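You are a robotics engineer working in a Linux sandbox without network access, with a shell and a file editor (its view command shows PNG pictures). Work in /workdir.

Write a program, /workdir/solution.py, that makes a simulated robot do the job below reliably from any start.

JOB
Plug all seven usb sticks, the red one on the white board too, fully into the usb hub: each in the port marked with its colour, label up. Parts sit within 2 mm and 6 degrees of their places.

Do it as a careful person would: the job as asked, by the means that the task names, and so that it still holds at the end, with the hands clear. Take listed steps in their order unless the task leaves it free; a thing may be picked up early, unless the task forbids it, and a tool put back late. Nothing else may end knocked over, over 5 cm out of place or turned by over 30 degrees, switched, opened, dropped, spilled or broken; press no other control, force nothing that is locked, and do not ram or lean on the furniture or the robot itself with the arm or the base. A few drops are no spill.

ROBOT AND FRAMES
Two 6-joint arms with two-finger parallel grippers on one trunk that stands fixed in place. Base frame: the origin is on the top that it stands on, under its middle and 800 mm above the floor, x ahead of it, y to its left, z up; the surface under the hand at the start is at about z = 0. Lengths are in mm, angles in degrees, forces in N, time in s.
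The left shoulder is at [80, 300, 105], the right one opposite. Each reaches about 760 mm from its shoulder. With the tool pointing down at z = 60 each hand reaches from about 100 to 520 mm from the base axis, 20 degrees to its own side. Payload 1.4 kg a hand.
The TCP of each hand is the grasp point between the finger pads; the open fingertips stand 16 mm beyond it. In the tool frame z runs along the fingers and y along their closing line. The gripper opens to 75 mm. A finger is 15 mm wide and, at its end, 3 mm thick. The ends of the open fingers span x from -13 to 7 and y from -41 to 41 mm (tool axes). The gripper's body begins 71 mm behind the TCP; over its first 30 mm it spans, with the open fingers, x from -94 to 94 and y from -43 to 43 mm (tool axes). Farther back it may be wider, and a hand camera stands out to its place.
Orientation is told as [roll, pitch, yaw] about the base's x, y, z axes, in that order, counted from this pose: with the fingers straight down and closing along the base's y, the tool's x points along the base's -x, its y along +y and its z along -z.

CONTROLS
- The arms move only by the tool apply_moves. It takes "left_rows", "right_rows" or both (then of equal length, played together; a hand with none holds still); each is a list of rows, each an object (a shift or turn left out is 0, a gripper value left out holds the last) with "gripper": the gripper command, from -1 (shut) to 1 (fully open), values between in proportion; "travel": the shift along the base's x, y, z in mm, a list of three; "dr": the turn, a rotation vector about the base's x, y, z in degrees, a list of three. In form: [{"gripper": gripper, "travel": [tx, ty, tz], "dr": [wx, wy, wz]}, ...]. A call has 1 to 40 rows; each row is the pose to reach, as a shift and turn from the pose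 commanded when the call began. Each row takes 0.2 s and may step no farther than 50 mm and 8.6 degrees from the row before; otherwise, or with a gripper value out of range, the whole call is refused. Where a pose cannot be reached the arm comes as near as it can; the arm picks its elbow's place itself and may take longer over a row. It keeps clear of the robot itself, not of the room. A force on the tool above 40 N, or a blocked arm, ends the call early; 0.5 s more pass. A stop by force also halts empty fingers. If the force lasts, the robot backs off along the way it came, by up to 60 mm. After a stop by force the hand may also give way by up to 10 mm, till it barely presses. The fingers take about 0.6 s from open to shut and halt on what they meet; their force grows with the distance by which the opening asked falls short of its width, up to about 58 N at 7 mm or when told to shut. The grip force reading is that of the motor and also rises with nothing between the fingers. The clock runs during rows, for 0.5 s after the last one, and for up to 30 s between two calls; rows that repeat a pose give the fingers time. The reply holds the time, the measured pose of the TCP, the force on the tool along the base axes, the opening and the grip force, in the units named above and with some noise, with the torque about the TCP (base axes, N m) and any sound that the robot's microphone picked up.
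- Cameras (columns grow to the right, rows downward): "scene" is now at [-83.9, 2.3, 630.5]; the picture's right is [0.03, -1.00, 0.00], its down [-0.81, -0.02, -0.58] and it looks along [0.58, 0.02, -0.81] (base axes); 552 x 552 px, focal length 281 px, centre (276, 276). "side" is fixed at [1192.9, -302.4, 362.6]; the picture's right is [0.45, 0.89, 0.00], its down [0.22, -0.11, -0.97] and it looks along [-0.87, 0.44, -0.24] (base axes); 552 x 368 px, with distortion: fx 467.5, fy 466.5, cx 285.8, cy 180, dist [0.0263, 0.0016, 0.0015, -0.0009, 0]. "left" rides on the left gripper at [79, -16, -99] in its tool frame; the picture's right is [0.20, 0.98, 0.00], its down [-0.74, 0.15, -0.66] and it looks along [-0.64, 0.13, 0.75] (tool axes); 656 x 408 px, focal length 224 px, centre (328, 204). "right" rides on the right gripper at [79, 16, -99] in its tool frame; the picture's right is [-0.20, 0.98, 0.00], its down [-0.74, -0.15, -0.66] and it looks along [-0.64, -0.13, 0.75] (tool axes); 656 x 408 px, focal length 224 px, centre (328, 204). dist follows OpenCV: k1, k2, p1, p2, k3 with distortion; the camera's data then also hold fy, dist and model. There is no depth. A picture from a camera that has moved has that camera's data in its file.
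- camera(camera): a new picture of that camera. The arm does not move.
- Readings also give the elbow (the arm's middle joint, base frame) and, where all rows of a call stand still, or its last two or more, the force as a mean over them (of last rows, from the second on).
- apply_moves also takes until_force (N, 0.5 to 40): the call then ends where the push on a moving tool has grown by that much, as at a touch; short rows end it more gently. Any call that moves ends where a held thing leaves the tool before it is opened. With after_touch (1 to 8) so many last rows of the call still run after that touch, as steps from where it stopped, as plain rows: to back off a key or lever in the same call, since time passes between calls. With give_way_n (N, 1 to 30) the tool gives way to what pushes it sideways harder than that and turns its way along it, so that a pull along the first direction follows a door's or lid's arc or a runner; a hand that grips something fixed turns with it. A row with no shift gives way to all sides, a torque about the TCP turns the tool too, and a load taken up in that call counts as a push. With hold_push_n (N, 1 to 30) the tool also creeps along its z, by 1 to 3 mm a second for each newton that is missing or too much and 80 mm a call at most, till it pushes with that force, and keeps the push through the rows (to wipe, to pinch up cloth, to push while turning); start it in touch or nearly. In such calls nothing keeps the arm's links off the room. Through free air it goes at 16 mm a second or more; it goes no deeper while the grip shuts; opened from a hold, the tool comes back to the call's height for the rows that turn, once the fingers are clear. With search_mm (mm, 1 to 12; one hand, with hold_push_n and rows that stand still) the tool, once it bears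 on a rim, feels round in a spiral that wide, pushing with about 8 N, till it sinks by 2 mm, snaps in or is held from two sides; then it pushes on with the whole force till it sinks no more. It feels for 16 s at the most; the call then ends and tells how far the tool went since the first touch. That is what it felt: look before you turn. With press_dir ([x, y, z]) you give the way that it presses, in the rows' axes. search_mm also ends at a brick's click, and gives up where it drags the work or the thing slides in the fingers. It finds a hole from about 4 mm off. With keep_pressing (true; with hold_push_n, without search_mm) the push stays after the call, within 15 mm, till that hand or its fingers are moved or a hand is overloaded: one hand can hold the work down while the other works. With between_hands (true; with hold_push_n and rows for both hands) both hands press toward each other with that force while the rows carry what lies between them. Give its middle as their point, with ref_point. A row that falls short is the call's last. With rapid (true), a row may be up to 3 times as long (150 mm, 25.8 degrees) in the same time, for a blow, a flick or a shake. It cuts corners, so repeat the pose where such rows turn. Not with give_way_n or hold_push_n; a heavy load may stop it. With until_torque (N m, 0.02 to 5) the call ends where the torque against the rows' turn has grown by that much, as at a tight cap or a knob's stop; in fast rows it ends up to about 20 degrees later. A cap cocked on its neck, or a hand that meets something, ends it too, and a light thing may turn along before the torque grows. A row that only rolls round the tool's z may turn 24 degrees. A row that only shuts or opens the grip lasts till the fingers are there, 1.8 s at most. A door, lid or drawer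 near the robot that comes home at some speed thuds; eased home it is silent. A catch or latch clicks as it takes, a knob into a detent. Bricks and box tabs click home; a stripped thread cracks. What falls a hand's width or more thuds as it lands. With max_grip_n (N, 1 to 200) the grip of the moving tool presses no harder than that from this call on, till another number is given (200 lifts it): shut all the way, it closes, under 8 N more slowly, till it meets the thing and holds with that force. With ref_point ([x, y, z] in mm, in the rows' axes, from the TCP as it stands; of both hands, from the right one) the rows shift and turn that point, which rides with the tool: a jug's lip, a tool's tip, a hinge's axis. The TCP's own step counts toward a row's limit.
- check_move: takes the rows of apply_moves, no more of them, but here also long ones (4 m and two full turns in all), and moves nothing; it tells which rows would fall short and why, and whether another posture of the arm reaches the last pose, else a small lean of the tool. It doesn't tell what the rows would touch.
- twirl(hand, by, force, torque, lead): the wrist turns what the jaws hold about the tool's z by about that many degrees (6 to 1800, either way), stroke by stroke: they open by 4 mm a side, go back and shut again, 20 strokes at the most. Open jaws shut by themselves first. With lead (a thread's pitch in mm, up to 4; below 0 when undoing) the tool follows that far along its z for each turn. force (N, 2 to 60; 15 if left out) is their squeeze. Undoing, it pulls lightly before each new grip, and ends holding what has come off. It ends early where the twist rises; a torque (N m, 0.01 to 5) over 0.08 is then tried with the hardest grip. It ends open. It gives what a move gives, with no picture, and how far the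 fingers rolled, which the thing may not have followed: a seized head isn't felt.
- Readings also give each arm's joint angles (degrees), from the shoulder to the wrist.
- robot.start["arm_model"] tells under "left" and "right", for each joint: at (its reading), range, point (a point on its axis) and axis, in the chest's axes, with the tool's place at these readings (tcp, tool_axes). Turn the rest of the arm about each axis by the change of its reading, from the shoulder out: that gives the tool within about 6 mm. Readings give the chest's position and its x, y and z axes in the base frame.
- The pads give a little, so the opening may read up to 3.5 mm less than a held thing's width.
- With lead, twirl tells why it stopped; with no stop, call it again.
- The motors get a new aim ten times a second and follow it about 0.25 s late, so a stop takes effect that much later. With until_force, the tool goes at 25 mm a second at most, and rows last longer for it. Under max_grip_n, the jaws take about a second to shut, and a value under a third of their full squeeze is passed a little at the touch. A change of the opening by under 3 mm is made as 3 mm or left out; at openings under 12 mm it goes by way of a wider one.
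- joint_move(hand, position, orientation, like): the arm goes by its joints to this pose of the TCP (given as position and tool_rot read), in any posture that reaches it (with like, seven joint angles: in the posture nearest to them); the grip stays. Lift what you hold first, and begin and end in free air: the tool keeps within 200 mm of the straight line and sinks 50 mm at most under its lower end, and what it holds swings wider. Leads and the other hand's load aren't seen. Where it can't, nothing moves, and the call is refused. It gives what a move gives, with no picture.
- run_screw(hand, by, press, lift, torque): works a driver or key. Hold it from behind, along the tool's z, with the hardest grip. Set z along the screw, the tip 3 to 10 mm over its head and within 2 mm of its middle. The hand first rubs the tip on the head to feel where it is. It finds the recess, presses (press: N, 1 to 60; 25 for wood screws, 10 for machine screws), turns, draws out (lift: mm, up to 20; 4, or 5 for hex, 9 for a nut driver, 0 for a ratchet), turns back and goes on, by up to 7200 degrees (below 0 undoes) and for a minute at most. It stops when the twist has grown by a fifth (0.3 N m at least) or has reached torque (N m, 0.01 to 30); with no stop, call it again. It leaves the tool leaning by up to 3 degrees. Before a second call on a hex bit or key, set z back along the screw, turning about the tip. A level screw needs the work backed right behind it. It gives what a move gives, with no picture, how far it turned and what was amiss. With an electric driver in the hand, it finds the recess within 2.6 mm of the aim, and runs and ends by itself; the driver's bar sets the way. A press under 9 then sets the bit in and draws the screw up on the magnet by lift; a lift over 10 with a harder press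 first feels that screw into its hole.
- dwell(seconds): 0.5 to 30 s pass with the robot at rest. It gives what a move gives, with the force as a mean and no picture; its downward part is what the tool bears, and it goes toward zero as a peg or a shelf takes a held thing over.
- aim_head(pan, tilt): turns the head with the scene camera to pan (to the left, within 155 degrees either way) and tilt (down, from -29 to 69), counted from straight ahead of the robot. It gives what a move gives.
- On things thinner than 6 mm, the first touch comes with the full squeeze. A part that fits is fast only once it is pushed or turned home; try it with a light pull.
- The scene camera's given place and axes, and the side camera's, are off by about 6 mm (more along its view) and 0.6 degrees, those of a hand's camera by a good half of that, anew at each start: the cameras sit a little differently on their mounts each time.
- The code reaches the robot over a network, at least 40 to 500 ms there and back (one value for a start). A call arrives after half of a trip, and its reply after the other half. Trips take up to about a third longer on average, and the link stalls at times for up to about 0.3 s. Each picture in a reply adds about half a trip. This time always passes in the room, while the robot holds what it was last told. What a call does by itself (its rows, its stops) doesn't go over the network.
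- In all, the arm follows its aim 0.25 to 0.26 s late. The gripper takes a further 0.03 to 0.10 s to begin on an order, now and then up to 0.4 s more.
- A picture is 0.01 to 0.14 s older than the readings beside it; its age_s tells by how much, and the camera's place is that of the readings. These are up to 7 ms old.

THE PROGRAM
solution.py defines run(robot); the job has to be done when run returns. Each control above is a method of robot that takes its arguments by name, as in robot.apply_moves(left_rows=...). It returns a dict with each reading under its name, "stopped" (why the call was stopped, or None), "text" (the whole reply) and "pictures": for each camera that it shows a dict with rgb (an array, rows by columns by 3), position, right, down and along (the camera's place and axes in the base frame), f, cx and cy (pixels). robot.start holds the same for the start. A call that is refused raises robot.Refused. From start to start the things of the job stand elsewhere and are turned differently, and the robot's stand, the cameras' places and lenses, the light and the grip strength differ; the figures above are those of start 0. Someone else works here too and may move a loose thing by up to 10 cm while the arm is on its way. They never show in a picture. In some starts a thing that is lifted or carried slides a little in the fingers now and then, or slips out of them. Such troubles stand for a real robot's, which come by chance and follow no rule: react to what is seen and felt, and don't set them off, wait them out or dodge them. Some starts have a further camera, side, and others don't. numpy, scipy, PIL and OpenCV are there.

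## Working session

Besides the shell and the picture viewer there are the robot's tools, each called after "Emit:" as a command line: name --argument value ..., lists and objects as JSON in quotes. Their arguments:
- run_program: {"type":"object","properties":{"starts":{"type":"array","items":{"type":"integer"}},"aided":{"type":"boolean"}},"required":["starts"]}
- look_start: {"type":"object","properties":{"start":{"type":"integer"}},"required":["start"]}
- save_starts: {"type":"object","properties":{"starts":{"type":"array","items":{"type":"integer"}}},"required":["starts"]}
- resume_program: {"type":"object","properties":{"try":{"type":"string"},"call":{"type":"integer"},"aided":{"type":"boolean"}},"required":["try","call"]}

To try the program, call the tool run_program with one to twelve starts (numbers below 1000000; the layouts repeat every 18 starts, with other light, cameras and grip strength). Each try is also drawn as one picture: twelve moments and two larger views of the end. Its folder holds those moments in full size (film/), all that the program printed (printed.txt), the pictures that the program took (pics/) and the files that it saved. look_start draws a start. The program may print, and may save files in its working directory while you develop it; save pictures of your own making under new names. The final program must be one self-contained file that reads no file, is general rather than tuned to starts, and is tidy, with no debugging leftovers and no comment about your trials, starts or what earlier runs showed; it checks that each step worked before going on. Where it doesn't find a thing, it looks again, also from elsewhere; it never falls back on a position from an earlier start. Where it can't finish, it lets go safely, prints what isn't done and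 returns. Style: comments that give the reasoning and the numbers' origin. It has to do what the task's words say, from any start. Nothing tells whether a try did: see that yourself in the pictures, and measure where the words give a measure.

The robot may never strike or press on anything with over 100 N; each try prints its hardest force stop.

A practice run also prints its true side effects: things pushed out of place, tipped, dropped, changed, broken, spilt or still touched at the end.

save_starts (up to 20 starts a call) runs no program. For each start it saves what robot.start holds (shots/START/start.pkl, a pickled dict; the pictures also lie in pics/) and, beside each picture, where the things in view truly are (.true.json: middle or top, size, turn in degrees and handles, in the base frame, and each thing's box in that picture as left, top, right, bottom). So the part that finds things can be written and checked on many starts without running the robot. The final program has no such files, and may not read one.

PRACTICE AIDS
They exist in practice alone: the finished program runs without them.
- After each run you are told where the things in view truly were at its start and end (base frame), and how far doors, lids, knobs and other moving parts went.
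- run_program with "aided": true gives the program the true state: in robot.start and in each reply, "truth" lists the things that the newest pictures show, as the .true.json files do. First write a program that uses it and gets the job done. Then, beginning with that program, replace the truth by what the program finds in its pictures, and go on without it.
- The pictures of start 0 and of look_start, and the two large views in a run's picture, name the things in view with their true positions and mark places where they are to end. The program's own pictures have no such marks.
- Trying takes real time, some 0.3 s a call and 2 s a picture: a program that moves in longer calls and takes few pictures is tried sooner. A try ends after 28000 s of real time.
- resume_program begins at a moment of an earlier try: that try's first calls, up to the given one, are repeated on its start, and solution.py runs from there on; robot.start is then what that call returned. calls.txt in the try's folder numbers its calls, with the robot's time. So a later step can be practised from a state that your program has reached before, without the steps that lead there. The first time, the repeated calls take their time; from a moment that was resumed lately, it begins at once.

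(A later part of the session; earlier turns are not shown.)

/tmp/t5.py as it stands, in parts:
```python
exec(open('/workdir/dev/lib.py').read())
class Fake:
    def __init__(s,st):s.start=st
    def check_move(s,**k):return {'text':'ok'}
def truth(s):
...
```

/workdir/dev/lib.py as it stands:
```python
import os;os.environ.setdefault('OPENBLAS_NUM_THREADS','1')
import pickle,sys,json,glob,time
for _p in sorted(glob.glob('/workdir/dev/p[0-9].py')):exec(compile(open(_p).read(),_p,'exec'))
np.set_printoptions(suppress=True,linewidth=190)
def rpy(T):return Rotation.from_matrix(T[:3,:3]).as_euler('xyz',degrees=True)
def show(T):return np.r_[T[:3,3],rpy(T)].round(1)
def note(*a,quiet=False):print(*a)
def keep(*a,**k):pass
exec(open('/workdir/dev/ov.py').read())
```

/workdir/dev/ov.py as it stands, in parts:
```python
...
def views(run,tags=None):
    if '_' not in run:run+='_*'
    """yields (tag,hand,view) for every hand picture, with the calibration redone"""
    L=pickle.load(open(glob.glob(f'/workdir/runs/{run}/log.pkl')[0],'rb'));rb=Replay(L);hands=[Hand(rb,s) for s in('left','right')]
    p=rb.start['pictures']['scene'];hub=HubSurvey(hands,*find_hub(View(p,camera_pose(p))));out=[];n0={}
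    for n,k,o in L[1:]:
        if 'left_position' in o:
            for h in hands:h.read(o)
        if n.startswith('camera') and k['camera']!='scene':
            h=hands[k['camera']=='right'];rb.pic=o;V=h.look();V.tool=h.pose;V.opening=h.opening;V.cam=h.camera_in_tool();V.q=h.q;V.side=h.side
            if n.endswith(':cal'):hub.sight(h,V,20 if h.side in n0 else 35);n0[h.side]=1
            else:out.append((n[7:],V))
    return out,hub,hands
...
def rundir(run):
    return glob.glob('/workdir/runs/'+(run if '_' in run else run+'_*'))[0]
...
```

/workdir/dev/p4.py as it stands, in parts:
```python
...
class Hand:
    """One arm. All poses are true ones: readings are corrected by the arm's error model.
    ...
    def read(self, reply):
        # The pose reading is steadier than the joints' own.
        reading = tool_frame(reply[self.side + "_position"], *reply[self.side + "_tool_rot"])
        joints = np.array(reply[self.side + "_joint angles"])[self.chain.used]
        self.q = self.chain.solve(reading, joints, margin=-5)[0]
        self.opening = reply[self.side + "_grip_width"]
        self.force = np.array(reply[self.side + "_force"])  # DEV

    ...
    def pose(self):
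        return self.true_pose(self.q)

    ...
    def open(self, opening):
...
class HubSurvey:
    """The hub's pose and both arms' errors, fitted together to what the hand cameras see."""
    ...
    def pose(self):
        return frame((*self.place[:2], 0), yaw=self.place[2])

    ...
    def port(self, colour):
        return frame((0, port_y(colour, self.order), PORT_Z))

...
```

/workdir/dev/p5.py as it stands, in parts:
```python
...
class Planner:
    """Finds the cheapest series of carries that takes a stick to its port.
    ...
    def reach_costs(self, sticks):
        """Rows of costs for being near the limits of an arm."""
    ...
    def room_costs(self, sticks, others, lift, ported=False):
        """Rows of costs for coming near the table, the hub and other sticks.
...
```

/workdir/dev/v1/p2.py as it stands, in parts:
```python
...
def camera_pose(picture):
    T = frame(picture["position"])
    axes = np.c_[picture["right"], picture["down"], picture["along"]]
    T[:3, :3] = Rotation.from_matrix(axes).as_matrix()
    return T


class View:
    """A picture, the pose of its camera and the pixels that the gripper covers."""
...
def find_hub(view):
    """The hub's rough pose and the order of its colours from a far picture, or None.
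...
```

Emit:
run_program --starts '[1,5,11,4]' --aided true

```text
start 1: the program ran to its end; ended at 990 s after 571 calls; force stops 0; side effects: none; picture: runs/019_start1/film.png
truly, at the start (base frame, mm): usb stick middle [605.0, 405.0, 17.0], turned -91.0 degrees; usb stick middle [387.0, 324.0, 4.0], turned 91.0 degrees; usb stick middle [257.0, -89.0, 4.0], turned 80.0 degrees; usb stick middle [313.0, -28.0, 4.0], turned 69.0 degrees; usb stick middle [277.0, -186.0, 4.0], turned -177.0 degrees; usb stick middle [411.0, 19.0, 4.0], turned -180.0 degrees; usb stick middle [367.0, -160.0, 4.0], turned 84.0 degrees; camera target plate middle [456.0, 332.0, 14.0], turned -93.0 degrees; bench scale middle [375.0, -350.0, 9.0], turned -90.0 degrees; crimp pin middle [354.0, 344.0, 3.0], turned -59.0 degrees; copier power key middle [540.0, -316.0, 46.0], slid to -0.0 (shut 0.0, open 2.0); copier copy key middle [540.0, -360.0, 46.0], slid to -0.0 (shut 0.0, open 2.0); dowel pin middle [366.0, 141.0, 29.0], turned -90.0 degrees; bench scale tare button middle [289.0, -405.0, 19.0], slid to -0.0 (shut 0.0, open 2.0); dowel pin middle [314.0, 141.0, 29.0], turned -90.0 degrees; pin stand middle [340.0, 115.0, 9.0], turned -90.0 degrees
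truly, at the end (base frame, mm): usb stick middle [193.0, 318.0, 23.0], turned -180.0 degrees; usb stick middle [241.0, 36.0, 50.0], turned 137.0 degrees; usb stick middle [192.0, 226.0, 23.0], turned -180.0 degrees; usb stick middle [193.0, 180.0, 23.0], turned -180.0 degrees; usb stick middle [193.0, 134.0, 23.0], turned 180.0 degrees; usb stick middle [193.0, 88.0, 23.0], turned -179.0 degrees; usb stick middle [193.0, 42.0, 23.0], turned -180.0 degrees; bench scale middle [375.0, -350.0, 9.0], turned -90.0 degrees; crimp pin middle [354.0, 344.0, 3.0], turned -59.0 degrees; bench scale tare button middle [289.0, -405.0, 19.0], slid to -0.0 (shut 0.0, open 2.0); camera target plate middle [456.0, 332.0, 14.0], turned -93.0 degrees; copier check key middle [540.0, -400.0, 46.0], slid to -0.0 (shut 0.0, open 2.0); copier erase key middle [540.0, -440.0, 46.0], slid to -0.0 (shut 0.0, open 2.0); steel parts dish middle [340.0, -540.0, 21.0], turned -90.0 degrees; copier copy key middle [540.0, -360.0, 46.0], slid to -0.0 (shut 0.0, open 2.0); red test lead middle [345.0, 544.0, 3.0]
truly, parts that move: copier power key slides from 0 (shut) to 2 (open) mm: -0 at the start, -0 to -0 on the way, -0 at the end; copier copy key slides from 0 (shut) to 2 (open) mm: -0 at the start, -0 to -0 on the way, -0 at the end; bench scale tare button slides from 0 (shut) to 2 (open) mm: -0 at the start, -0 to -0 on the way, -0 at the end; copier check key slides from 0 (shut) to 2 (open) mm: -0 at the start, -0 to -0 on the way, -0 at the end; copier erase key slides from 0 (shut) to 2 (open) mm: -0 at the start, -0 to -0 on the way, -0 at the end; pendant reverse key slides from 0 (shut) to 2 (open) mm: -0 at the start, -0 to -0 on the way, -0 at the end; pendant power key slides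 from 0 (shut) to 2 (open) mm: -0 at the start, -0 to -0 on the way, -0 at the end; pendant stop key slides from 0 (shut) to 2 (open) mm: -0 at the start, -0 to -0 on the way, -0 at the end
17 cal left 7 [-1.5  0.  -0.4  0.3 -0.5  1.9  0.  -3.5  2.4 -0.5  0.2  0.2  0.1  0.2  0.7] [208.8 181.4   0.8] 23
33 cal right 7 [-1.  -0.1  0.   1.5 -0.4  0.2 -0.8  0.7  0.1 -0.3  0.1  0.1  0.1  0.2  0.6] [205.6 178.4  -0.6] 39
83 red left (0, 0, -42) to red
106 red in 12.0 left
128 !! lost white it is not where it seemed to be
130 !! lost white it is not where it seemed to be
135 !! lost white it is not where it seemed to be
165 !! lost white it is not where it seemed to be
168 !! lost white it is not where it seemed to be
172 !! lost white it is not where it seemed to be
176 green left (0, -8, 0) to green
197 !! push stopped in row 14 (left hand): the arm was blocked; the commanded pose is now the measured one
202 green in 11.7 left
204    ?? off left [-5.9 -1.2  0.6  1.3 -0.2 -0.5]
205 orange left (0, -8, 0) to orange
231 orange in 12.3 left
235 black right (0, -8, 0) to black
261 black in 12.5 right
264 yellow left (0, -8, 0) to yellow
290   swept yellow [ 2.5 -0.5  0.4] [ 2.7 -0.4  0.4] [-1.7  0.2  0.7]
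296 yellow in 12.2 left
321 blue left (0, -8, 0) to blue
345   swept blue [0.3 1.6 0.6] [0.  1.9 0.8] [-2.4  1.2 -0.9]
352   swept blue [ 0.2  2.5 -0.2] [ 0.2  3.3 -0.3] [-3.4  1.1 -0.6]
359   swept blue [ 3.5 -0.2  0.8] [3.5 0.3 0.5] [-0.5 -0.4  0.9]
361   pushed blue 23 10.7 7.1 [-18.3  -0.6  -2.6]
363   pushed blue 28 12.4 8.0 [-19.9  -0.6  -2.2]
367 blue in 6.9 left
374 blue in 7.0 right
384 blue in 11.8 right
Not plugged in: white
real 1459 cpu 233 sim 990 {'camer': (106, 120), 'check': (186, 114), 'apply': (279, 869)}

start 5: the program ran to its end; ended at 1440 s after 775 calls; force stops 0; side effects: none; picture: runs/019_start5/film.png
truly, at the start (base frame, mm): usb stick middle [605.0, 336.0, 17.0], turned -93.0 degrees; usb stick middle [329.0, 208.0, 4.0], turned -76.0 degrees; usb stick middle [84.0, -63.0, 4.0], turned 130.0 degrees; usb stick middle [406.0, -80.0, 4.0], turned -85.0 degrees; usb stick middle [435.0, 145.0, 4.0], turned 175.0 degrees; usb stick middle [119.0, -163.0, 4.0], turned -54.0 degrees; usb stick middle [336.0, -198.0, 4.0], turned 142.0 degrees; camera target plate middle [453.0, 268.0, 14.0], turned -95.0 degrees; crimp pin middle [354.0, 294.0, 3.0], turned -59.0 degrees; bench scale middle [375.0, -400.0, 9.0], turned -90.0 degrees; copier power key middle [540.0, -366.0, 46.0], slid to -0.0 (shut 0.0, open 2.0); copier copy key middle [540.0, -410.0, 46.0], slid to -0.0 (shut 0.0, open 2.0); bench scale tare button middle [289.0, -455.0, 19.0], slid to -0.0 (shut 0.0, open 2.0); copier check key middle [540.0, -450.0, 46.0], slid to -0.0 (shut 0.0, open 2.0); dowel pin middle [366.0, 91.0, 29.0], turned -90.0 degrees; red test lead middle [345.0, 494.0, 3.0]
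truly, at the end (base frame, mm): usb stick middle [193.0, 268.0, 23.0], turned -180.0 degrees; usb stick middle [236.0, -2.0, 50.0], turned -147.0 degrees; usb stick middle [193.0, 176.0, 23.0], turned -180.0 degrees; usb stick middle [193.0, 130.0, 23.0], turned 180.0 degrees; usb stick middle [193.0, 84.0, 23.0], turned 180.0 degrees; usb stick middle [193.0, 38.0, 23.0], turned 179.0 degrees; usb stick middle [193.0, -8.0, 23.0], turned 180.0 degrees; bench scale tare button middle [289.0, -455.0, 19.0], slid to -0.0 (shut 0.0, open 2.0); bench scale middle [375.0, -400.0, 9.0], turned -90.0 degrees; crimp pin middle [354.0, 294.0, 3.0], turned -59.0 degrees; red test lead middle [345.0, 494.0, 3.0]; camera target plate middle [453.0, 268.0, 14.0], turned -95.0 degrees; steel parts dish middle [340.0, -590.0, 21.0], turned -90.0 degrees; copier copy key middle [540.0, -410.0, 46.0], slid to -0.0 (shut 0.0, open 2.0); copier check key middle [540.0, -450.0, 46.0], slid to -0.0 (shut 0.0, open 2.0); copier power key middle [540.0, -366.0, 46.0], slid to -0.0 (shut 0.0, open 2.0)
truly, parts that move: copier power key slides from 0 (shut) to 2 (open) mm: -0 at the start, -0 to -0 on the way, -0 at the end; copier copy key slides from 0 (shut) to 2 (open) mm: -0 at the start, -0 to -0 on the way, -0 at the end; bench scale tare button slides from 0 (shut) to 2 (open) mm: -0 at the start, -0 to -0 on the way, -0 at the end; copier check key slides from 0 (shut) to 2 (open) mm: -0 at the start, -0 to -0 on the way, -0 at the end; copier erase key slides from 0 (shut) to 2 (open) mm: -0 at the start, -0 to -0 on the way, -0 at the end; pendant reverse key slides from 0 (shut) to 2 (open) mm: -0 at the start, -0 to -0 on the way, -0 at the end; pendant stop key slides from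 0 (shut) to 2 (open) mm: -0 at the start, -0 to -0 on the way, -0 at the end; pendant minus key slides from 0 (shut) to 2 (open) mm: -0 at the start, -0 to -0 on the way, -0 at the end
16 cal left 7 [-0.9 -0.  -0.5  1.4 -1.9 -4.1 -4.1 -4.2 -2.6 -0.2  0.2  0.2  0.1  0.2  0.7] [203.1 130.6   0.4] 21
32 cal right 7 [  3.    0.4  -2.4  -5.    0.5  -2.   -0.2  -1.7 -13.1  -0.    0.3   0.    0.    0.2   0.6] [211.9 137.5   3.3] 51
84 red left (0, 6, 0) to red
99 !! red left (0, 6, 0) red the hand does not get to its place
101    ?? off left [ 4.   3.7 -5.9 -1.4 -1.4 -0. ]
107 red left (0, 6, 0) to red
122 !! red left (0, 6, 0) red the hand does not get to its place
124    ?? off left [ 4.7  3.8 -5.5 -1.2 -1.2  0. ]
130 red left (0, 6, 0) to red
144 !! red left (0, 6, 0) red the hand does not get to its place
146    ?? off left [ 3.7  3.7 -4.1 -1.1 -1.2  0.2]
169 red left (0, -7, 16) to red
193 red in 12.0 left
197 !! white left (180, -8, 0) 7 it is no longer under the hand
235 !! lost white it is not where it seemed to be
266 !! lost white it is not where it seemed to be
269 !! lost white it is not where it seemed to be
270 !! lost white there is no way to take it to its port
301 !! lost white it is not where it seemed to be
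316 !! green right (180, -8, 0) 9 the fingers shut to 0.0 mm
328 !! green right (180, -8, 0) 9 the fingers shut to 0.9 mm
355 green left (0, -8, 0) to green
377 green in 12.4 left
382 orange right (0, -8, 0) to orange
410 orange in 12.5 right
413 black left (0, -8, 0) to black
437 black in 12.2 left
441 yellow right (0, -8, 0) to yellow
467   swept yellow [ 3.  -1.  -2.9] [ 3.4 -0.9 -3. ] [-1.  -0.7 -2.3]
474   swept yellow [ 3.4 -1.2 -2.9] [ 3.3 -1.  -2.9] [-1.  -0.4 -2.7]
481   swept yellow [ 0.   1.4 -0.4] [ 0.   1.6 -0.7] [-2.5  0.   0.1]
482 !! yellow right (0, -8, 0) yellow the plug does not find the port
491 yellow right (0, -18, 0) to yellow
517 yellow in 12.4 right
519 blue right (0, -8, 0) to blue
544   swept blue [3.8 2.3 1.5] [3.8 2.4 1.7] [-1.6 -1.1 -1. ]
546   pushed blue 23 14.9 0 [-15.6   3.3  -1.9]
548   pushed blue 28 15.6 0 [-19.2   3.5  -2.2]
552 blue in 12.0 right
Not plugged in: white
real 1856 cpu 259 sim 1440 {'camer': (140, 158), 'check': (222, 167), 'apply': (413, 1150)}

start 11: the program ran to its end; ended at 1288 s after 604 calls; force stops 0; side effects: none; picture: runs/019_start11/film.png
truly, at the start (base frame, mm): usb stick middle [569.0, 303.0, 17.0], turned -81.0 degrees; usb stick middle [265.0, -77.0, 4.0], turned 22.0 degrees; usb stick middle [185.0, -237.0, 4.0], turned 66.0 degrees; usb stick middle [370.0, -109.0, 4.0], turned 85.0 degrees; usb stick middle [278.0, 125.0, 4.0], turned 9.0 degrees; usb stick middle [380.0, -308.0, 4.0], turned -14.0 degrees; usb stick middle [102.0, -119.0, 4.0], turned -144.0 degrees; camera target plate middle [436.0, 204.0, 14.0], turned -83.0 degrees; crimp pin middle [304.0, 244.0, 3.0], turned -59.0 degrees; white plastic board middle [553.0, 358.0, 6.0], turned -82.0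 degrees; bench scale middle [325.0, -450.0, 9.0], turned -90.0 degrees; copier copy key middle [490.0, -460.0, 46.0], slid to -0.0 (shut 0.0, open 2.0); red test lead middle [295.0, 444.0, 3.0]; copier check key middle [490.0, -500.0, 46.0], slid to -0.0 (shut 0.0, open 2.0); pendant reverse key middle [540.0, 117.0, 26.0], slid to -0.0 (shut 0.0, open 2.0); stick copier middle [530.0, -480.0, 23.0], turned -90.0 degrees
truly, at the end (base frame, mm): usb stick middle [569.0, 303.0, 17.0], turned -81.0 degrees; usb stick middle [143.0, 171.0, 23.0], turned -179.0 degrees; usb stick middle [143.0, 126.0, 23.0], turned -179.0 degrees; usb stick middle [143.0, 80.0, 23.0], turned -179.0 degrees; usb stick middle [143.0, 34.0, 23.0], turned -180.0 degrees; usb stick middle [143.0, -12.0, 23.0], turned -180.0 degrees; usb stick middle [143.0, -58.0, 23.0], turned 180.0 degrees; bench scale middle [325.0, -450.0, 9.0], turned -90.0 degrees; copier power key middle [490.0, -416.0, 46.0], slid to -0.0 (shut 0.0, open 2.0); red test lead middle [295.0, 444.0, 3.0]; copier copy key middle [490.0, -460.0, 46.0], slid to -0.0 (shut 0.0, open 2.0); copier check key middle [490.0, -500.0, 46.0], slid to -0.0 (shut 0.0, open 2.0); bench scale tare button middle [239.0, -505.0, 19.0], slid to -0.0 (shut 0.0, open 2.0); stick copier middle [530.0, -480.0, 23.0], turned -90.0 degrees; crimp pin middle [304.0, 244.0, 3.0], turned -59.0 degrees; white plastic board middle [553.0, 358.0, 6.0], turned -82.0 degrees
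truly, parts that move: copier copy key slides from 0 (shut) to 2 (open) mm: -0 at the start, -0 to -0 on the way, -0 at the end; copier check key slides from 0 (shut) to 2 (open) mm: -0 at the start, -0 to -0 on the way, -0 at the end; pendant reverse key slides from 0 (shut) to 2 (open) mm: -0 at the start, -0 to -0 on the way, -0 at the end; copier power key slides from 0 (shut) to 2 (open) mm: -0 at the start, -0 to -0 on the way, -0 at the end; copier erase key slides from 0 (shut) to 2 (open) mm: -0 at the start, -0 to -0 on the way, -0 at the end; bench scale tare button slides from 0 (shut) to 2 (open) mm: -0 at the start, -0 to -0 on the way, -0 at the end; pendant power key slides from 0 (shut) to 2 (open) mm: -0 at the start, -0 to -0 on the way, -0 at the end; pendant stop key slides from 0 (shut) to 2 (open) mm: -0 at the start, -0 to -0 on the way, -0 at the end
17 cal left 7 [-1.4  0.4 -1.1 -0.9 -1.5  1.5 -1.   1.   1.6 -0.1  0.1 -0.1  0.   0.2  0.6] [166.5  77.5   1. ] 16
31    cal skipped right -70.0 no way there
31 cal right 6 [-0.5 -0.1 -0.1 -0.4  0.5 -1.5 -1.2 -1.7 -2.  -0.1 -0.2 -0.2  0.1  0.1  0.8] [162.   76.8  -0.1] 30
59 !! lost red there is no way to take it to its port
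86 !! lost red there is no way to take it to its port
113 !! lost red there is no way to take it to its port
140 !! lost red there is no way to take it to its port
140 !! lost red it is nowhere to be seen
140 !! lost red it is nowhere to be seen
140 !! lost red it is nowhere to be seen
144 white left (0, -8, 0) to white
167   pushed white 23 9.7 8.3 [-14.3   1.1  -7.1]
173 white in 12.0 left
197 green left (0, -8, 0) to green
220 green in 12.4 left
224 orange left (0, -18, 0) to orange
251 orange in 12.3 left
275 black right (0, -8, 0) to black
299   swept black [ 3.1 -0.9 -2.6] [ 4.   0.  -0.1] [-1.9 -1.3 -0.3]
305 black in 12.2 right
320 !! yellow right (180, -8, 0) 33 stopped in row 21 (right hand): the held thing left the tool; the commanded pose is now the measured one
328 yellow left (0, 6, 0) to yellow
354 yellow in 12.2 left
358 blue right (0, -8, 0) to blue
379   pushed blue 23 16.0 0 [-15.4   2.2  -2.6]
381   pushed blue 28 16.4 0 [-18.    3.9  -1.8]
385 blue in 12.2 right
Not plugged in: red
real 1648 cpu 257 sim 1288 {'camer': (113, 170), 'check': (218, 190), 'apply': (273, 912)}

start 4: the program ran to its end; ended at 781 s after 388 calls; force stops 0; side effects: none; picture: runs/019_start4/film.png
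truly, at the start (base frame, mm): usb stick middle [635.0, 259.0, 17.0], turned -85.0 degrees; usb stick middle [436.0, -41.0, 4.0], turned -140.0 degrees; usb stick middle [356.0, -204.0, 4.0], turned -158.0 degrees; usb stick middle [318.0, -125.0, 4.0], turned -158.0 degrees; usb stick middle [291.0, -269.0, 4.0], turned 178.0 degrees; usb stick middle [206.0, -278.0, 4.0], turned -165.0 degrees; usb stick middle [432.0, -312.0, 4.0], turned -100.0 degrees; crimp pin middle [354.0, 194.0, 3.0], turned -59.0 degrees; red test lead middle [345.0, 394.0, 3.0]; camera target plate middle [495.0, 169.0, 14.0], turned -87.0 degrees; bench scale middle [375.0, -500.0, 9.0], turned -90.0 degrees; white plastic board middle [622.0, 314.0, 6.0], turned -86.0 degrees; dowel pin middle [366.0, -61.0, 29.0], turned -90.0 degrees; dowel pin middle [314.0, -61.0, 29.0], turned -90.0 degrees; copier copy key middle [540.0, -510.0, 46.0], slid to -0.0 (shut 0.0, open 2.0); pin stand middle [340.0, -35.0, 9.0], turned -90.0 degrees
truly, at the end (base frame, mm): usb stick middle [193.0, 168.0, 23.0], turned -180.0 degrees; usb stick middle [193.0, 122.0, 23.0], turned 180.0 degrees; usb stick middle [193.0, 76.0, 23.0], turned 180.0 degrees; usb stick middle [193.0, 30.0, 23.0], turned 180.0 degrees; usb stick middle [193.0, -16.0, 23.0], turned 180.0 degrees; usb stick middle [193.0, -62.0, 23.0], turned 180.0 degrees; usb stick middle [193.0, -108.0, 23.0], turned 180.0 degrees; red test lead middle [345.0, 394.0, 3.0]; bench scale middle [375.0, -500.0, 9.0], turned -90.0 degrees; copier power key middle [540.0, -466.0, 46.0], slid to -0.0 (shut 0.0, open 2.0); bench scale tare button middle [289.0, -555.0, 19.0], slid to -0.0 (shut 0.0, open 2.0); copier copy key middle [540.0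, -510.0, 46.0], slid to -0.0 (shut 0.0, open 2.0); crimp pin middle [354.0, 194.0, 3.0], turned -59.0 degrees; stick copier middle [580.0, -530.0, 23.0], turned -90.0 degrees; camera target plate middle [495.0, 169.0, 14.0], turned -87.0 degrees; white plastic board middle [622.0, 314.0, 6.0], turned -86.0 degrees
truly, parts that move: copier copy key slides from 0 (shut) to 2 (open) mm: -0 at the start, -0 to -0 on the way, -0 at the end; copier check key slides from 0 (shut) to 2 (open) mm: -0 at the start, -0 to -0 on the way, -0 at the end; copier power key slides from 0 (shut) to 2 (open) mm: -0 at the start, -0 to -0 on the way, -0 at the end; copier erase key slides from 0 (shut) to 2 (open) mm: -0 at the start, -0 to -0 on the way, -0 at the end; bench scale tare button slides from 0 (shut) to 2 (open) mm: -0 at the start, -0 to -0 on the way, -0 at the end; pendant reverse key slides from 0 (shut) to 2 (open) mm: -0 at the start, -0 to -0 on the way, -0 at the end; pendant minus key slides from 0 (shut) to 2 (open) mm: -0 at the start, -0 to -0 on the way, -0 at the end; pendant stop key slides from 0 (shut) to 2 (open) mm: -0 at the start, -0 to -0 on the way, -0 at the end
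17 cal left 7 [-0.4  0.2 -1.7 -0.7 -1.   0.7 -1.8 -1.7  3.1 -0.4  0.1  0.1  0.1  0.3  0.8] [213.3  28.   -0.2] 25
34 cal right 7 [-0.7  0.3 -1.3 -0.5 -0.1 -1.8 -2.3 -0.7 -2.9 -0.6 -0.2 -0.1  0.1  0.2  0.8] [214.   28.   -0.1] 42
85 red left (0, -8, 0) to red
107 red in 12.1 left
111 white right (0, -8, 0) to white
136 white in 11.9 right
139 green right (0, -8, 0) to green
163 green in 12.7 right
165 orange right (0, -8, 0) to orange
189 orange in 12.6 right
192 black right (0, -8, 0) to black
216 black in 11.9 right
238 yellow right (0, -8, 0) to yellow
256   pushed yellow 23 15.6 0 [-15.    0.5  -2.7]
258   pushed yellow 28 16.9 0 [-19.2   0.   -4.3]
262 yellow in 12.9 right
264 blue right (0, -8, 0) to blue
286   pushed blue 23 15.5 0 [-13.5   3.2  -2. ]
288   pushed blue 28 16.2 0 [-17.3   1.3  -4.6]
292 blue in 12.7 right
All seven sticks are plugged in.
real 1190 cpu 201 sim 781 {'camer': (83, 112), 'check': (95, 78), 'apply': (210, 676)}
```

```bash
cd /workdir; cat > dev/n.sh <<'E'
#!/bin/sh
# n.sh run from to [exclude regex]
awk -v a=$2 -v b=$3 '$1>=a && $1<=b' /workdir/runs/$1*/notes.txt | grep -v -E "${4:-^$}" | sed 's/  */ /g; s/(\[ */[/g; s/\])/]/g' | awk '/ blocked /{s=s" "$4":"substr($5,1,1)$6$7$8;next}{if(s)print " BLOCKED",s;s="";print}' | cut -c1-${W:-190}
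E
chmod +x dev/n.sh; dev/n.sh 019_start1/ 107 135 "hub \("; echo; dev/n.sh 019_start5 0 32; dev/n.sh 019_start5 84 101 ; echo; dev/n.sh 019_start11 50 60
```

```text
 3 6 hub left [3.55, 3.55]
 5 14 hub left [2.8]
 7 21 hub left [3.2]
 9 26 hub left [3.65]
 11 32 hub left [3.45]
 14 39 hub left [3.78]
 16 46 hub left [2.78]
 16 46 cal left 7 [-0.9 -0. -0.5 1.4 -1.9 -4.1 -4.1 -4.2 -2.6 -0.2 0.2 0.2 0.1 0.2 0.7] [203.1 130.6 0.4] 21
 19 58 hub right [4.03, 3.87]
 21 66 hub right [3.24]
 23 72 hub right [1.77]
 25 77 hub right [3.8]
 27 82 hub right [2.8]
 30 88 hub right [2.43]
 32 93 hub right [3.98]
 32 93 cal right 7 [ 3. 0.4 -2.4 -5. 0.5 -2. -0.2 -1.7 -13.1 -0. 0.3 0. 0. 0.2 0.6] [211.9 137.5 3.3] 51
 84 267 spot red 0.84 [-1. 0. 1.] -3 ((-0.0), (0.48), 'red')
 84 267 plan [('left', (0, 6, 0), 'red')]
 84 267 red left (0, 6, 0) to red
 87 272 inspect red 0.78 ((0.55), [-0.4, -0.3, -0.7, 0.5, 1.1, 0.3])
 91 281 grasp [ 0.1 -1.4 0.6 0.1 0. 0.1] 18.5 [ 0.6 -0.2 -0.1]
 95 289 load red [0.76, 0.68, 0.71] False ((0.51), [0.1, 0.1, -0.1, 1. , 0.8, 0.1])
 95 289 hub (2.1, [-0.2, 0.4, 0.3], [0.2, -0.2, -0.4])
 97 292 ?? left ["left hand out of reach, approached as far as the arm can: row 1 (row 1: the arm would meet the robot's body; short by 6.0 mm and 1"]
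 98 293 ?? left ["left hand out of reach, approached as far as the arm can: row 2 (row 2: the arm would meet the robot's body; short by 6.0 mm and 2"]
 99 294 ?? left ["left hand out of reach, approached as far as the arm can: row 2 (row 2: the arm would meet the robot's body; short by 4.0 mm and 2"]
 99 294 !! red left (0, 6, 0) red the hand does not get to its place
 101 302 ?? off left [ 4. 3.7 -5.9 -1.4 -1.4 -0. ]

 59 210 leads red [(0.58, 570.0, 302.0, 96), (0.05, 584.0, 267.0, -75), (0.01, 267.0, 436.0, -114)]
 59 210 leads white [(0.75, 269.0, -81.0, -159), (0.4, 267.0, -378.0, 0), (0.28, 419.0, 269.0, -81)]
 59 210 leads green [(0.84, 185.0, -241.0, -114), (0.1, 607.0, 100.0, -84), (0.02, 524.0, -189.0, -84)]
 59 210 leads orange [(1.5, 370.0, -115.0, -96), (0.2, 391.0, -317.0, 165), (0.0, 732.0, 129.0, 39)]
 59 210 leads black [(1.39, 281.0, 120.0, -171), (0.15, 727.0, 25.0, 90), (0.12, 101.0, -128.0, 36)]
 59 210 leads yellow [(0.76, 379.0, -311.0, 156), (0.19, 370.0, -115.0, -96), (0.0, 651.0, 97.0, -69)]
 59 210 leads blue [(1.0, 104.0, -124.0, 36), (0.13, 669.0, 85.0, -66), (0.01, 76.0, -155.0, -141)]
 BLOCKED  red:l(0,6,0) red:l(0,-8,0) red:l(0,-18,0) red:l(0,-28,0) red:l(0,-36,0) red:l(0,-42,0) red:l(0,-14,16) red:l(0,-7,16) red:l(0,-14,24) red:l(0,-7,24) red:l(0,0,16) red:l(0,-14,-16) 
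 59 210 !! lost red there is no way to take it to its portawk: fatal: cannot open file `/workdir/runs/019_start1/*/notes.txt' for reading: No such file or directory
```

```bash
cd /workdir; sed -i 's#/workdir/runs/$1\*/notes.txt#$(ls -d /workdir/runs/$1 /workdir/runs/$1_* 2>/dev/null | head -1)/notes.txt#' dev/n.sh; dev/n.sh 019_start1 107 135 "hub \("; cat > /tmp/a.py <<'E'
exec(open('/workdir/dev/lib.py').read())
L=pickle.load(open(rundir('019_start11')+'/log.pkl','rb'))
n_=0
for i,(n,k,o) in enumerate(L):
    if n=='check_move' and o['call']==59:
        s=list(k)[0];n_+=1
        print(len(k[s]),o['text'][27:150].replace('\n',' / ').replace('the arm would meet','').replace("the robot's body",'BODY'))
        if n_>26:break
E
python3 /tmp/a.py; cat /tmp/t5.py | head -40
```

```text
 108 314 spot white 0.87 [-1. 2. 0.] 0 ((0.99), (0.39), 'white')
 108 314 plan [('left', (0, -8, 0), [-144.0, -45.0], ('left', (0, -14, 24), 'white')]
 108 314 white left (0, -8, 0) to 120
 111 319 inspect white 0.62 ((0.49), [0.1, -0.5, -0.5, 0.4, 1.8, -0.3])
 112 322 ground 5 -3.8 z 0.4 [-0.5 0.7 -0.1]
 113 324 ground 11 -4.1 z 0.1 [-1.1 -0.2 3.6]
 118 331 grasp [ 1.1 -0.4 -0.6 -0.1 0.3 -0.1] 18.5 [0.1 0.5 1.2]
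 123 342 load white [0.71, 0.19, 0.22] False ((0.58), [0.3, 0.1, 0.2, -1.4, 0.5, 0.1])
 124 345 set [-0.7 0.8 0.3 0.3 -0. -0.2] [ 0.7 -1.3 0.6]
 126 348 plan [('left', (0, -14, 24), 'white')]
 128 352 spot white 0.5 [125. 122. -44.] 46 None
 128 352 spot white 0.45 [113. 10. -47.] -128 None
 128 352 !! lost white it is not where it seemed to be
 128 352 plan [('left', (0, -8, 0), [-144.0, -45.0], ('left', (0, -14, 24), 'white')]
 130 360 !! lost white it is not where it seemed to be
 130 360 plan [('right', (180, -18, 0), [-144.0, -45.0], ('left', (0, -14, 24), 'white')]
 135 374 spot white 0.56 [120. 71. 0.] -90 ((-0.09), (0.47), 'yellow')
 135 374 !! lost white it is not where it seemed to be
29  row 23, 24, 25, 26, 27, 28 (row 23:  BODY; short by 13.0 mm and 0.0 degrees; another posture
30  row 22, 23, 24, 25, 26, 27, 28, 29 (row 22:  BODY; short by 7.0 mm and 0.0 degrees; another 
30  row 24, 25, 26, 27, 28, 29 (row 24:  BODY; short by 26.0 mm and 0.0 degrees; another posture
30  row 22, 23, 24, 25, 26, 27, 28, 29 (row 22:  BODY; short by 7.0 mm and 0.0 degrees; another 
30  row 24, 25, 26, 27, 28, 29 (row 24:  BODY; short by 27.0 mm and 0.0 degrees; another posture
30  row 22, 23, 24, 25, 26, 27, 28, 29 (row 22:  BODY; short by 13.0 mm and 1.0 degrees; another
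30  row 16, 17, 18, 19, 20, 21, 22, 23, 24, 25, 26, 27, 28, 29, 30 (row 16:  BODY; short by 13.0
30  row 16, 17, 18, 19, 20, 21, 22, 23, 24, 25, 26, 27, 28, 29, 30 (row 16:  BODY; short by 13.0
30  row 16, 17, 18, 19, 20, 21, 22, 23, 24, 25, 26, 27, 28, 29, 30 (row 16:  BODY; short by 4.0 
30  row 16, 17, 18, 19, 20, 21, 22, 23, 24, 25, 26, 27, 28, 29, 30 (row 16:  BODY; short by 36.0
30  row 15, 16, 17, 18, 19, 20, 21, 22, 23, 24, 25, 26, 27, 28, 29, 30 (row 15:  BODY; short by 
30  row 15, 16, 17, 18, 19, 20, 21, 22, 23, 24, 25, 26, 27, 28, 29, 30 (row 15:  BODY; short by 
30  row 25, 26, 27, 28 (row 25:  BODY; short by 25.0 mm and 0.0 degrees; another posture of the 
30  row 24, 25, 26, 27, 28 (row 24:  BODY; short by 10.0 mm and 0.0 degrees; another posture of 
30  row 24, 25, 26, 27, 28 (row 24:  BODY; short by 6.0 mm and 0.0 degrees; another posture of t
30  row 24, 25, 26, 27, 28 (row 24:  BODY; short by 20.0 mm and 0.0 degrees; another posture of 
30  row 25, 26, 27, 28 (row 25:  BODY; short by 26.0 mm and 0.0 degrees; another posture of the 
30  row 24, 25, 26, 27, 28 (row 24:  BODY; short by 7.0 mm and 0.0 degrees; another posture of t
30  row 23, 24, 25, 26, 27, 28 (row 23:  BODY; short by 4.0 mm and 1.0 degrees; another posture 
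30  row 22, 23, 24, 25, 26, 27, 28 (row 22:  BODY; short by 6.0 mm and 1.0 degrees; another post
30  row 24, 25, 26, 27, 28, 29 (row 24:  BODY; short by 12.0 mm and 0.0 degrees; another posture
30  row 22, 23, 24, 25, 26, 27, 28 (row 22:  BODY; short by 6.0 mm and 0.0 degrees; another post
30  row 22, 23, 24, 25, 26, 27, 28, 29, 30 (row 22:  BODY; short by 14.0 mm and 1.0 degrees; ano
30  row 22, 23, 24, 25, 26, 27, 28, 29, 30 (row 22:  BODY; short by 27.0 mm and 2.0 degrees; ano
30  row 22, 23, 24, 25, 26, 27, 28, 29, 30 (row 22:  BODY; short by 13.0 mm and 1.0 degrees; ano
30  row 22, 23, 24, 25, 26, 27, 28, 29 (row 22:  BODY; short by 25.0 mm and 1.0 degrees; another
30  row 24, 25, 26, 27, 28 (row 24:  BODY; short by 9.0 mm and 0.0 degrees; another posture of t
exec(open('/workdir/dev/lib.py').read())
class Fake:
    def __init__(s,st):s.start=st
    def check_move(s,**k):return {'text':'ok'}
def truth(s):
    seen={}
    for f in sorted(glob.glob(f'/workdir/shots/{s}/pics/*.true.json')):
        d=json.load(open(f));items=d if isinstance(d,list) else d.get('things',d)
        for t in items:
            if 'usb' in t['name']:seen[tuple(t['centre'])]=t
    return list(seen.values())
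def fake_reach(hand,grip,S,ported):
    T=S@frame((-25 if ported else 0,0,0))@grip.pose;c=(T@hand.mount)[:2,3]
    return np.linalg.norm(c-hand.chain.foot)>85 and np.linalg.norm(c)>60
if __name__=='__main__':
  for s in map(int,sys.argv[1:]):
    st=pickle.load(open(f'/workdir/shots/{s}/start.pkl','rb'));rb=Fake(st);hands=[Hand(rb,x) for x in('left','right')]
    p=st['pictures']['scene'];hub=HubSurvey(hands,*find_hub(View(p,camera_pose(p))))
    t0=time.time();P=Planner(hub);P.in_reach=fake_reach;print(s,hub.place.round(),round(time.time()-t0,1),np.isfinite(P.costs).mean().round(2))
    others=[]
    for c,t in zip(COLOURS,truth(s)):
        P.plan(tpose(t),c,others) or print('NONE',c);others.append(hub.pose@hub.port(c))
    print(time.time()-t0)
```

```bash
cd /workdir; cat > /tmp/a.py <<'E'
exec(open('/workdir/dev/lib.py').read())
L=pickle.load(open(rundir('019_start5')+'/log.pkl','rb'))
for i,(n,k,o) in enumerate(L):
    if n=='apply_moves' and 93<=o['call']<=101:
        r=k['left_rows'];print(o['call'],len(r),'last',np.round(r[-1]['travel'],1),np.round(r[-1]['dr'],1),'->',o['left_position'],o['left_tool_rot'],o['left_force'],o['t'],[l for l in o['text'].split('\n') if 'reach' in l])
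        if o['call'] in(97,98):print('   ',[(np.round(x['travel']).tolist()) for x in r])
E
python3 /tmp/a.py; cat > /tmp/a.py <<'E'
exec(open('/tmp/t5.py').read().split("if __name__")[0])
for s in (11,1,5):
    st=pickle.load(open(f'/workdir/shots/{s}/start.pkl','rb'));rb=Fake(st);hands=[Hand(rb,x) for x in('left','right')]
    p=st['pictures']['scene'];hub=HubSurvey(hands,*find_hub(View(p,camera_pose(p))));hub.place=np.array({11:(160,78,0),1:(210,178,0),5:(210,128,0)}[s],float)
    P=Planner(hub);seat=hub.pose@hub.port('red');re=P.reach_costs(seat[None])[0];ro=P.room_costs(seat[None],[],0,True)[0]
    print(s,' '.join('%s%s:%.1f/%.1f/%.1f'%(h.side[0],g.name[1:],re[i],ro[i],P.costs[:,i].min()) for i,(h,g) in enumerate(P.ways) if g.name[0]==0 and np.isfinite(re[i])).replace(', ',','))
E
python3 /tmp/a.py
```

```text
93 25 last [-63.8 281.3  12.2] [2.5 0.7 0.4] -> [152.6, 266.8, 91.5] [1.7, 3.8, 3.6] [0.3, -0.3, -0.8] 287.9 []
94 2 last [ -0.4  -0.  -18.4] [-0.  -0.1 -0.1] -> [152.2, 266.3, 75.1] [1.6, 3.5, 3.4] [0.7, -0.4, 0.4] 288.9 []
96 4 last [ -0.1   0.9 -40.2] [-0.8 -0.9 -0.5] -> [152.2, 264.7, 37.3] [0.3, 2.7, 3.4] [0.2, 0.0, 1.2] 291.2 []
97 6 last [3.9 5.2 0.1] [0.1 0.  0. ] -> [152.0, 265.5, 36.6] [0.5, 3.1, 3.6] [-0.5, -4.9, -1.5] 292.0 ["left hand out of reach, approached as far as the arm can: row 1 (row 1: the arm would meet the robot's body; short by 6.0 mm and 1.0 degrees)"]
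    [[3.0, 6.0, 3.0], [5.0, 5.0, -2.0], [3.0, 6.0, 2.0], [4.0, 5.0, -1.0], [4.0, 5.0, 1.0], [4.0, 5.0, 0.0]]
98 6 last [ 0.9  2.7 -2.2] [ 0.4  0.1 -0. ] -> [151.5, 268.6, 35.3] [1.6, 4.3, 4.1] [-1.5, -2.0, -0.5] 293.1 ["left hand out of reach, approached as far as the arm can: row 2 (row 2: the arm would meet the robot's body; short by 6.0 mm and 2.0 degrees)"]
    [[-0.0, 3.0, 1.0], [2.0, 2.0, -4.0], [0.0, 3.0, -1.0], [1.0, 2.0, -3.0], [1.0, 3.0, -2.0], [1.0, 3.0, -2.0]]
99 6 last [-1.3  0.1 -0.4] [-0.1 -0.1  0. ] -> [151.4, 269.0, 35.4] [2.1, 4.3, 4.0] [-1.1, -0.7, -0.2] 294.1 ["left hand out of reach, approached as far as the arm can: row 2 (row 2: the arm would meet the robot's body; short by 4.0 mm and 2.0 degrees)"]
100 5 last [-1.3 -7.2  0.6] [-0.8 -0.4  0.4] -> [146.1, 265.5, 36.5] [2.0, 4.8, 3.6] [-2.3, -0.7, -1.9] 295.8 []
101 26 last [  61.8 -281.8   63.4] [-2.2 -0.1 -0.3] -> [211.7, -16.5, 100.0] [-0.2, 3.7, 3.1] [0.3, 0.9, -0.6] 301.8 []
11 l(18,0):0.9/inf/0.3 l(6,0):0.8/0.5/0.2 l(-8,0):0.5/0.0/0.0 l(-18,0):0.6/0.0/0.1 l(-28,0):0.6/0.0/0.2 l(-36,0):0.7/0.0/0.3 l(-42,0):0.7/0.0/0.4 l(-14,16):0.6/0.0/0.6 l(-7,16):0.5/0.2/0.6 l(0,16):0.6/0.6/0.7 l(6,16):0.6/inf/0.7 l(-14,24):0.7/0.0/0.8 l(-7,24):0.6/0.3/0.8 l(0,24):0.7/inf/0.8 l(6,24):0.8/inf/0.9 l(-14,31):0.8/0.3/1.0 l(-7,31):0.8/0.7/0.9 l(0,31):0.9/inf/1.0 l(6,31):0.9/inf/1.1 l(-14,37):1.0/0.5/1.1 l(-7,37):0.9/inf/1.1 l(0,37):1.0/inf/1.2 l(6,37):1.1/inf/1.2 l(-14,42):1.1/inf/1.3 l(-7,42):1.1/inf/1.2 l(0,42):1.2/inf/1.3 l(6,42):1.3/inf/1.4 l(-14,46):1.3/inf/1.4 l(-7,46):1.2/inf/1.3 l(0,46):1.3/inf/1.4 l(6,46):1.4/inf/1.6 l(-14,-16):1.4/0.0/0.6 l(-7,-16):1.4/0.1/0.6 l(0,-16):1.6/0.5/0.7 l(6,-16):1.7/inf/0.7 l(-14,-24):1.7/0.0/0.8 l(-7,-24):1.8/0.0/0.8 l(0,-24):2.0/0.4/0.8 l(6,-24):2.2/0.6/0.9 l(-14,-31):2.0/0.0/1.0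 l(-7,-31):2.1/0.0/0.9 l(0,-31):2.4/0.1/1.0 l(6,-31):2.6/0.5/1.1 l(-14,-37):2.3/0.0/1.3 l(-7,-37):2.4/0.0/1.1 l(0,-37):2.7/0.1/1.2 l(6,-37):2.9/0.5/1.2 l(-14,-42):2.5/0.0/2.0 l(-7,-42):2.6/0.0/1.2 l(0,-42):2.9/0.1/1.3 l(6,-42):3.1/0.5/1.4 l(-14,-46):2.6/0.0/inf l(-7,-46):2.8/0.0/1.4 l(0,-46):3.1/0.1/1.4 l(6,-46):3.3/0.5/1.5 r(-14,16):1.3/0.0/inf r(-7,16):1.3/0.2/1.2 r(0,16):1.4/0.6/0.8 r(6,16):1.4/inf/0.7 r(-14,24):1.5/0.0/inf r(-7,24):1.5/0.3/1.8 r(0,24):1.5/inf/1.2 r(6,24):1.6/inf/1.1 r(-14,31):1.7/0.3/inf r(-7,31):1.6/0.7/inf r(0,31):1.7/inf/1.6 r(6,31):1.8/inf/1.4 r(-14,37):1.8/0.5/inf r(-7,37):1.8/inf/inf r(0,37):1.9/inf/1.9 r(6,37):1.9/inf/1.6 r(-14,42):2.0/inf/inf r(-7,42):1.9/inf/inf r(0,42):2.0/inf/2.1 r(6,42):2.1/inf/1.7 r(-14,46):2.1/inf/inf r(-7,46):2.0/inf/inf r(0,46):2.1/inf/2.2 r(6,46):2.2/inf/1.9
1 l(18,0):1.4/inf/0.3 l(6,0):1.6/0.5/0.2 l(-8,0):1.8/0.0/0.0 l(-18,0):2.2/0.0/0.1 l(-28,0):2.5/0.0/0.2 l(-36,0):2.5/0.0/0.3 l(-42,0):2.6/0.0/0.4 l(-14,16):2.2/0.0/0.6 l(-7,16):2.0/0.2/0.6 l(0,16):2.0/0.6/0.7 l(6,16):1.9/inf/0.7 l(-14,24):2.3/0.0/0.8 l(-7,24):2.1/0.3/0.8 l(0,24):2.0/inf/0.8 l(6,24):1.9/inf/0.9 l(-14,31):2.3/0.3/1.0 l(-7,31):2.1/0.7/0.9 l(0,31):2.0/inf/1.0 l(6,31):1.9/inf/1.1 l(-14,37):2.4/0.5/1.1 l(-7,37):2.2/inf/1.1 l(0,37):2.1/inf/1.2 l(6,37):2.0/inf/1.2 l(-14,42):2.4/inf/1.3 l(-7,42):2.2/inf/1.2 l(0,42):2.1/inf/1.3 l(6,42):2.0/inf/1.4 l(-14,46):2.5/inf/1.4 l(-7,46):2.3/inf/1.3 l(0,46):2.2/inf/1.4 l(6,46):2.1/inf/1.5 l(-14,-16):2.2/0.0/0.6 l(-7,-16):2.0/0.1/0.6 l(0,-16):2.0/0.5/0.7 l(6,-16):1.9/inf/0.7 l(-14,-24):2.3/0.0/0.8 l(-7,-24):2.1/0.0/0.8 l(0,-24):2.0/0.4/0.8 l(6,-24):1.9/0.6/0.9 l(-14,-31):2.3/0.0/1.0 l(-7,-31):2.1/0.0/0.9 l(0,-31):2.0/0.1/1.0 l(6,-31):1.9/0.5/1.1 l(-14,-37):2.3/0.0/1.1 l(-7,-37):2.1/0.0/1.1 l(0,-37):2.0/0.1/1.2 l(6,-37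):1.9/0.5/1.2 l(-14,-42):2.3/0.0/1.3 l(-7,-42):2.1/0.0/1.2 l(0,-42):2.0/0.1/1.3 l(6,-42):1.9/0.5/1.4 l(-14,-46):2.4/0.0/1.4 l(-7,-46):2.1/0.0/1.3 l(0,-46):2.0/0.1/1.4 l(6,-46):1.9/0.5/1.5 r(-14,31):2.1/0.3/inf r(-7,31):2.0/0.7/1.6 r(0,31):2.2/inf/1.3 r(-14,37):2.2/0.5/inf r(-7,37):2.2/inf/1.7 r(0,37):2.3/inf/1.5 r(6,37):2.3/inf/1.5 r(-14,42):2.4/inf/inf r(-7,42):2.3/inf/1.8 r(0,42):2.4/inf/1.6 r(6,42):2.5/inf/1.6 r(-14,46):2.5/inf/inf r(-7,46):2.4/inf/1.8 r(0,46):2.5/inf/1.6 r(6,46):2.6/inf/1.7
5 l(18,0):1.1/inf/0.3 l(6,0):1.3/0.5/0.2 l(-8,0):1.3/0.0/0.0 l(-18,0):1.5/0.0/0.1 l(-28,0):1.7/0.0/0.2 l(-36,0):1.8/0.0/0.3 l(-42,0):1.8/0.0/0.4 l(-14,16):1.5/0.0/0.6 l(-7,16):1.3/0.2/0.6 l(0,16):1.3/0.6/0.7 l(6,16):1.2/inf/0.7 l(-14,24):1.5/0.0/0.8 l(-7,24):1.3/0.3/0.8 l(0,24):1.3/inf/0.8 l(6,24):1.2/inf/0.9 l(-14,31):1.5/0.3/1.0 l(-7,31):1.4/0.7/0.9 l(0,31):1.3/inf/1.0 l(6,31):1.2/inf/1.1 l(-14,37):1.6/0.5/1.1 l(-7,37):1.4/inf/1.1 l(0,37):1.3/inf/1.2 l(6,37):1.3/inf/1.2 l(-14,42):1.6/inf/1.3 l(-7,42):1.4/inf/1.2 l(0,42):1.4/inf/1.3 l(6,42):1.3/inf/1.4 l(-14,46):1.7/inf/1.4 l(-7,46):1.5/inf/1.3 l(0,46):1.4/inf/1.4 l(6,46):1.3/inf/1.5 l(-14,-16):2.2/0.0/0.6 l(-7,-16):2.1/0.1/0.6 l(0,-16):2.1/0.5/0.7 l(6,-16):2.0/inf/0.7 l(-14,-24):2.6/0.0/0.8 l(-7,-24):2.4/0.0/0.8 l(0,-24):2.3/0.4/0.8 l(6,-24):2.2/0.6/0.9 l(-14,-31):2.8/0.0/1.0 l(-7,-31):2.6/0.0/0.9 l(0,-31):2.5/0.1/1.0 l(6,-31):2.4/0.5/1.1 l(-14,-37):3.0/0.0/1.1 l(-7,-37):2.7/0.0/1.1 l(0,-37):2.6/0.1/1.2 l(6,-37):2.5/0.5/1.2 l(-14,-42):3.1/0.0/1.3 l(-7,-42):2.8/0.0/1.2 l(0,-42):2.7/0.1/1.3 l(6,-42):2.5/0.5/1.4 l(-14,-46):3.1/0.0/1.4 l(-7,-46):2.8/0.0/1.3 l(0,-46):2.7/0.1/1.4 l(6,-46):2.6/0.5/1.5 r(-14,16):1.9/0.0/0.9 r(-14,24):1.7/0.0/1.3 r(-7,24):1.7/0.3/0.9 r(0,24):1.7/inf/0.9 r(6,24):1.8/inf/0.9 r(-14,31):1.9/0.3/1.6 r(-7,31):1.8/0.7/1.1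 r(0,31):1.9/inf/1.0 r(6,31):2.0/inf/1.1 r(-14,37):2.0/0.5/1.8 r(-7,37):2.0/inf/1.2 r(0,37):2.1/inf/1.2 r(6,37):2.1/inf/1.3 r(-14,42):2.2/inf/2.0 r(-7,42):2.1/inf/1.3 r(0,42):2.2/inf/1.3 r(6,42):2.3/inf/1.4 r(-14,46):2.3/inf/2.1 r(-7,46):2.2/inf/1.4 r(0,46):2.3/inf/1.4 r(6,46):2.4/inf/1.5
```

```bash
cd /workdir; W=2000 dev/n.sh 019_start11 59 59 leads; cat > /tmp/a.py <<'E'
exec(open('/workdir/dev/lib.py').read())
L=pickle.load(open(rundir('019_start11')+'/log.pkl','rb'))
n_=0
for i,(n,k,o) in enumerate(L):
    if n=='check_move' and o['call']==59 and 'right_rows' in k:
        s=list(k)[0];n_+=1
        print(len(k[s]),o['text'][27:260].replace('\n',' / ').replace('the arm would meet','').replace("the robot's body",'BODY'))
        if n_>12:break
E
python3 /tmp/a.py
```

```text
 BLOCKED  red:l(0,6,0) red:l(0,-8,0) red:l(0,-18,0) red:l(0,-28,0) red:l(0,-36,0) red:l(0,-42,0) red:l(0,-14,16) red:l(0,-7,16) red:l(0,-14,24) red:l(0,-7,24) red:l(0,0,16) red:l(0,-14,-16) red:l(0,-7,-16) red:l(0,-14,31) red:l(0,-7,31) red:l(0,-7,-24) red:l(0,-14,-24) red:l(0,-14,37) red:l(0,0,-16) red:r(0,-7,16) red:r(0,0,16) red:l(0,-14,-31) red:l(0,-7,-31) red:l(0,0,-24) red:l(0,-7,-37) red:l(0,-14,-37) red:l(0,0,-31) red:l(0,6,-24) red:l(0,-7,-42) red:l(0,0,-37) red:l(0,-7,-46) red:l(0,6,-31) red:l(0,-14,-42) red:l(0,0,-42) red:l(0,6,-37) red:l(0,0,-46) red:l(0,6,-42) red:l(0,6,-46)
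 59 210 !! lost red there is no way to take it to its port
30 : row 24, 25, 26, 27, 28, 29 (row 24:  BODY; short by 7.0 mm and 0.0 degrees; another posture of the arm reaches the last pose)
30 : row 24, 25, 26, 27, 28, 29 (row 24:  BODY; short by 19.0 mm and 0.0 degrees; another posture of the arm reaches the last pose)
30 : row 24, 25, 26, 27, 28, 29, 30 (row 24:  BODY; short by 8.0 mm and 0.0 degrees; another posture of the arm reaches the last pose)
30 : row 24, 25, 26, 27, 28, 29, 30 (row 24:  BODY; short by 18.0 mm and 0.0 degrees; another posture of the arm reaches the last pose)
```

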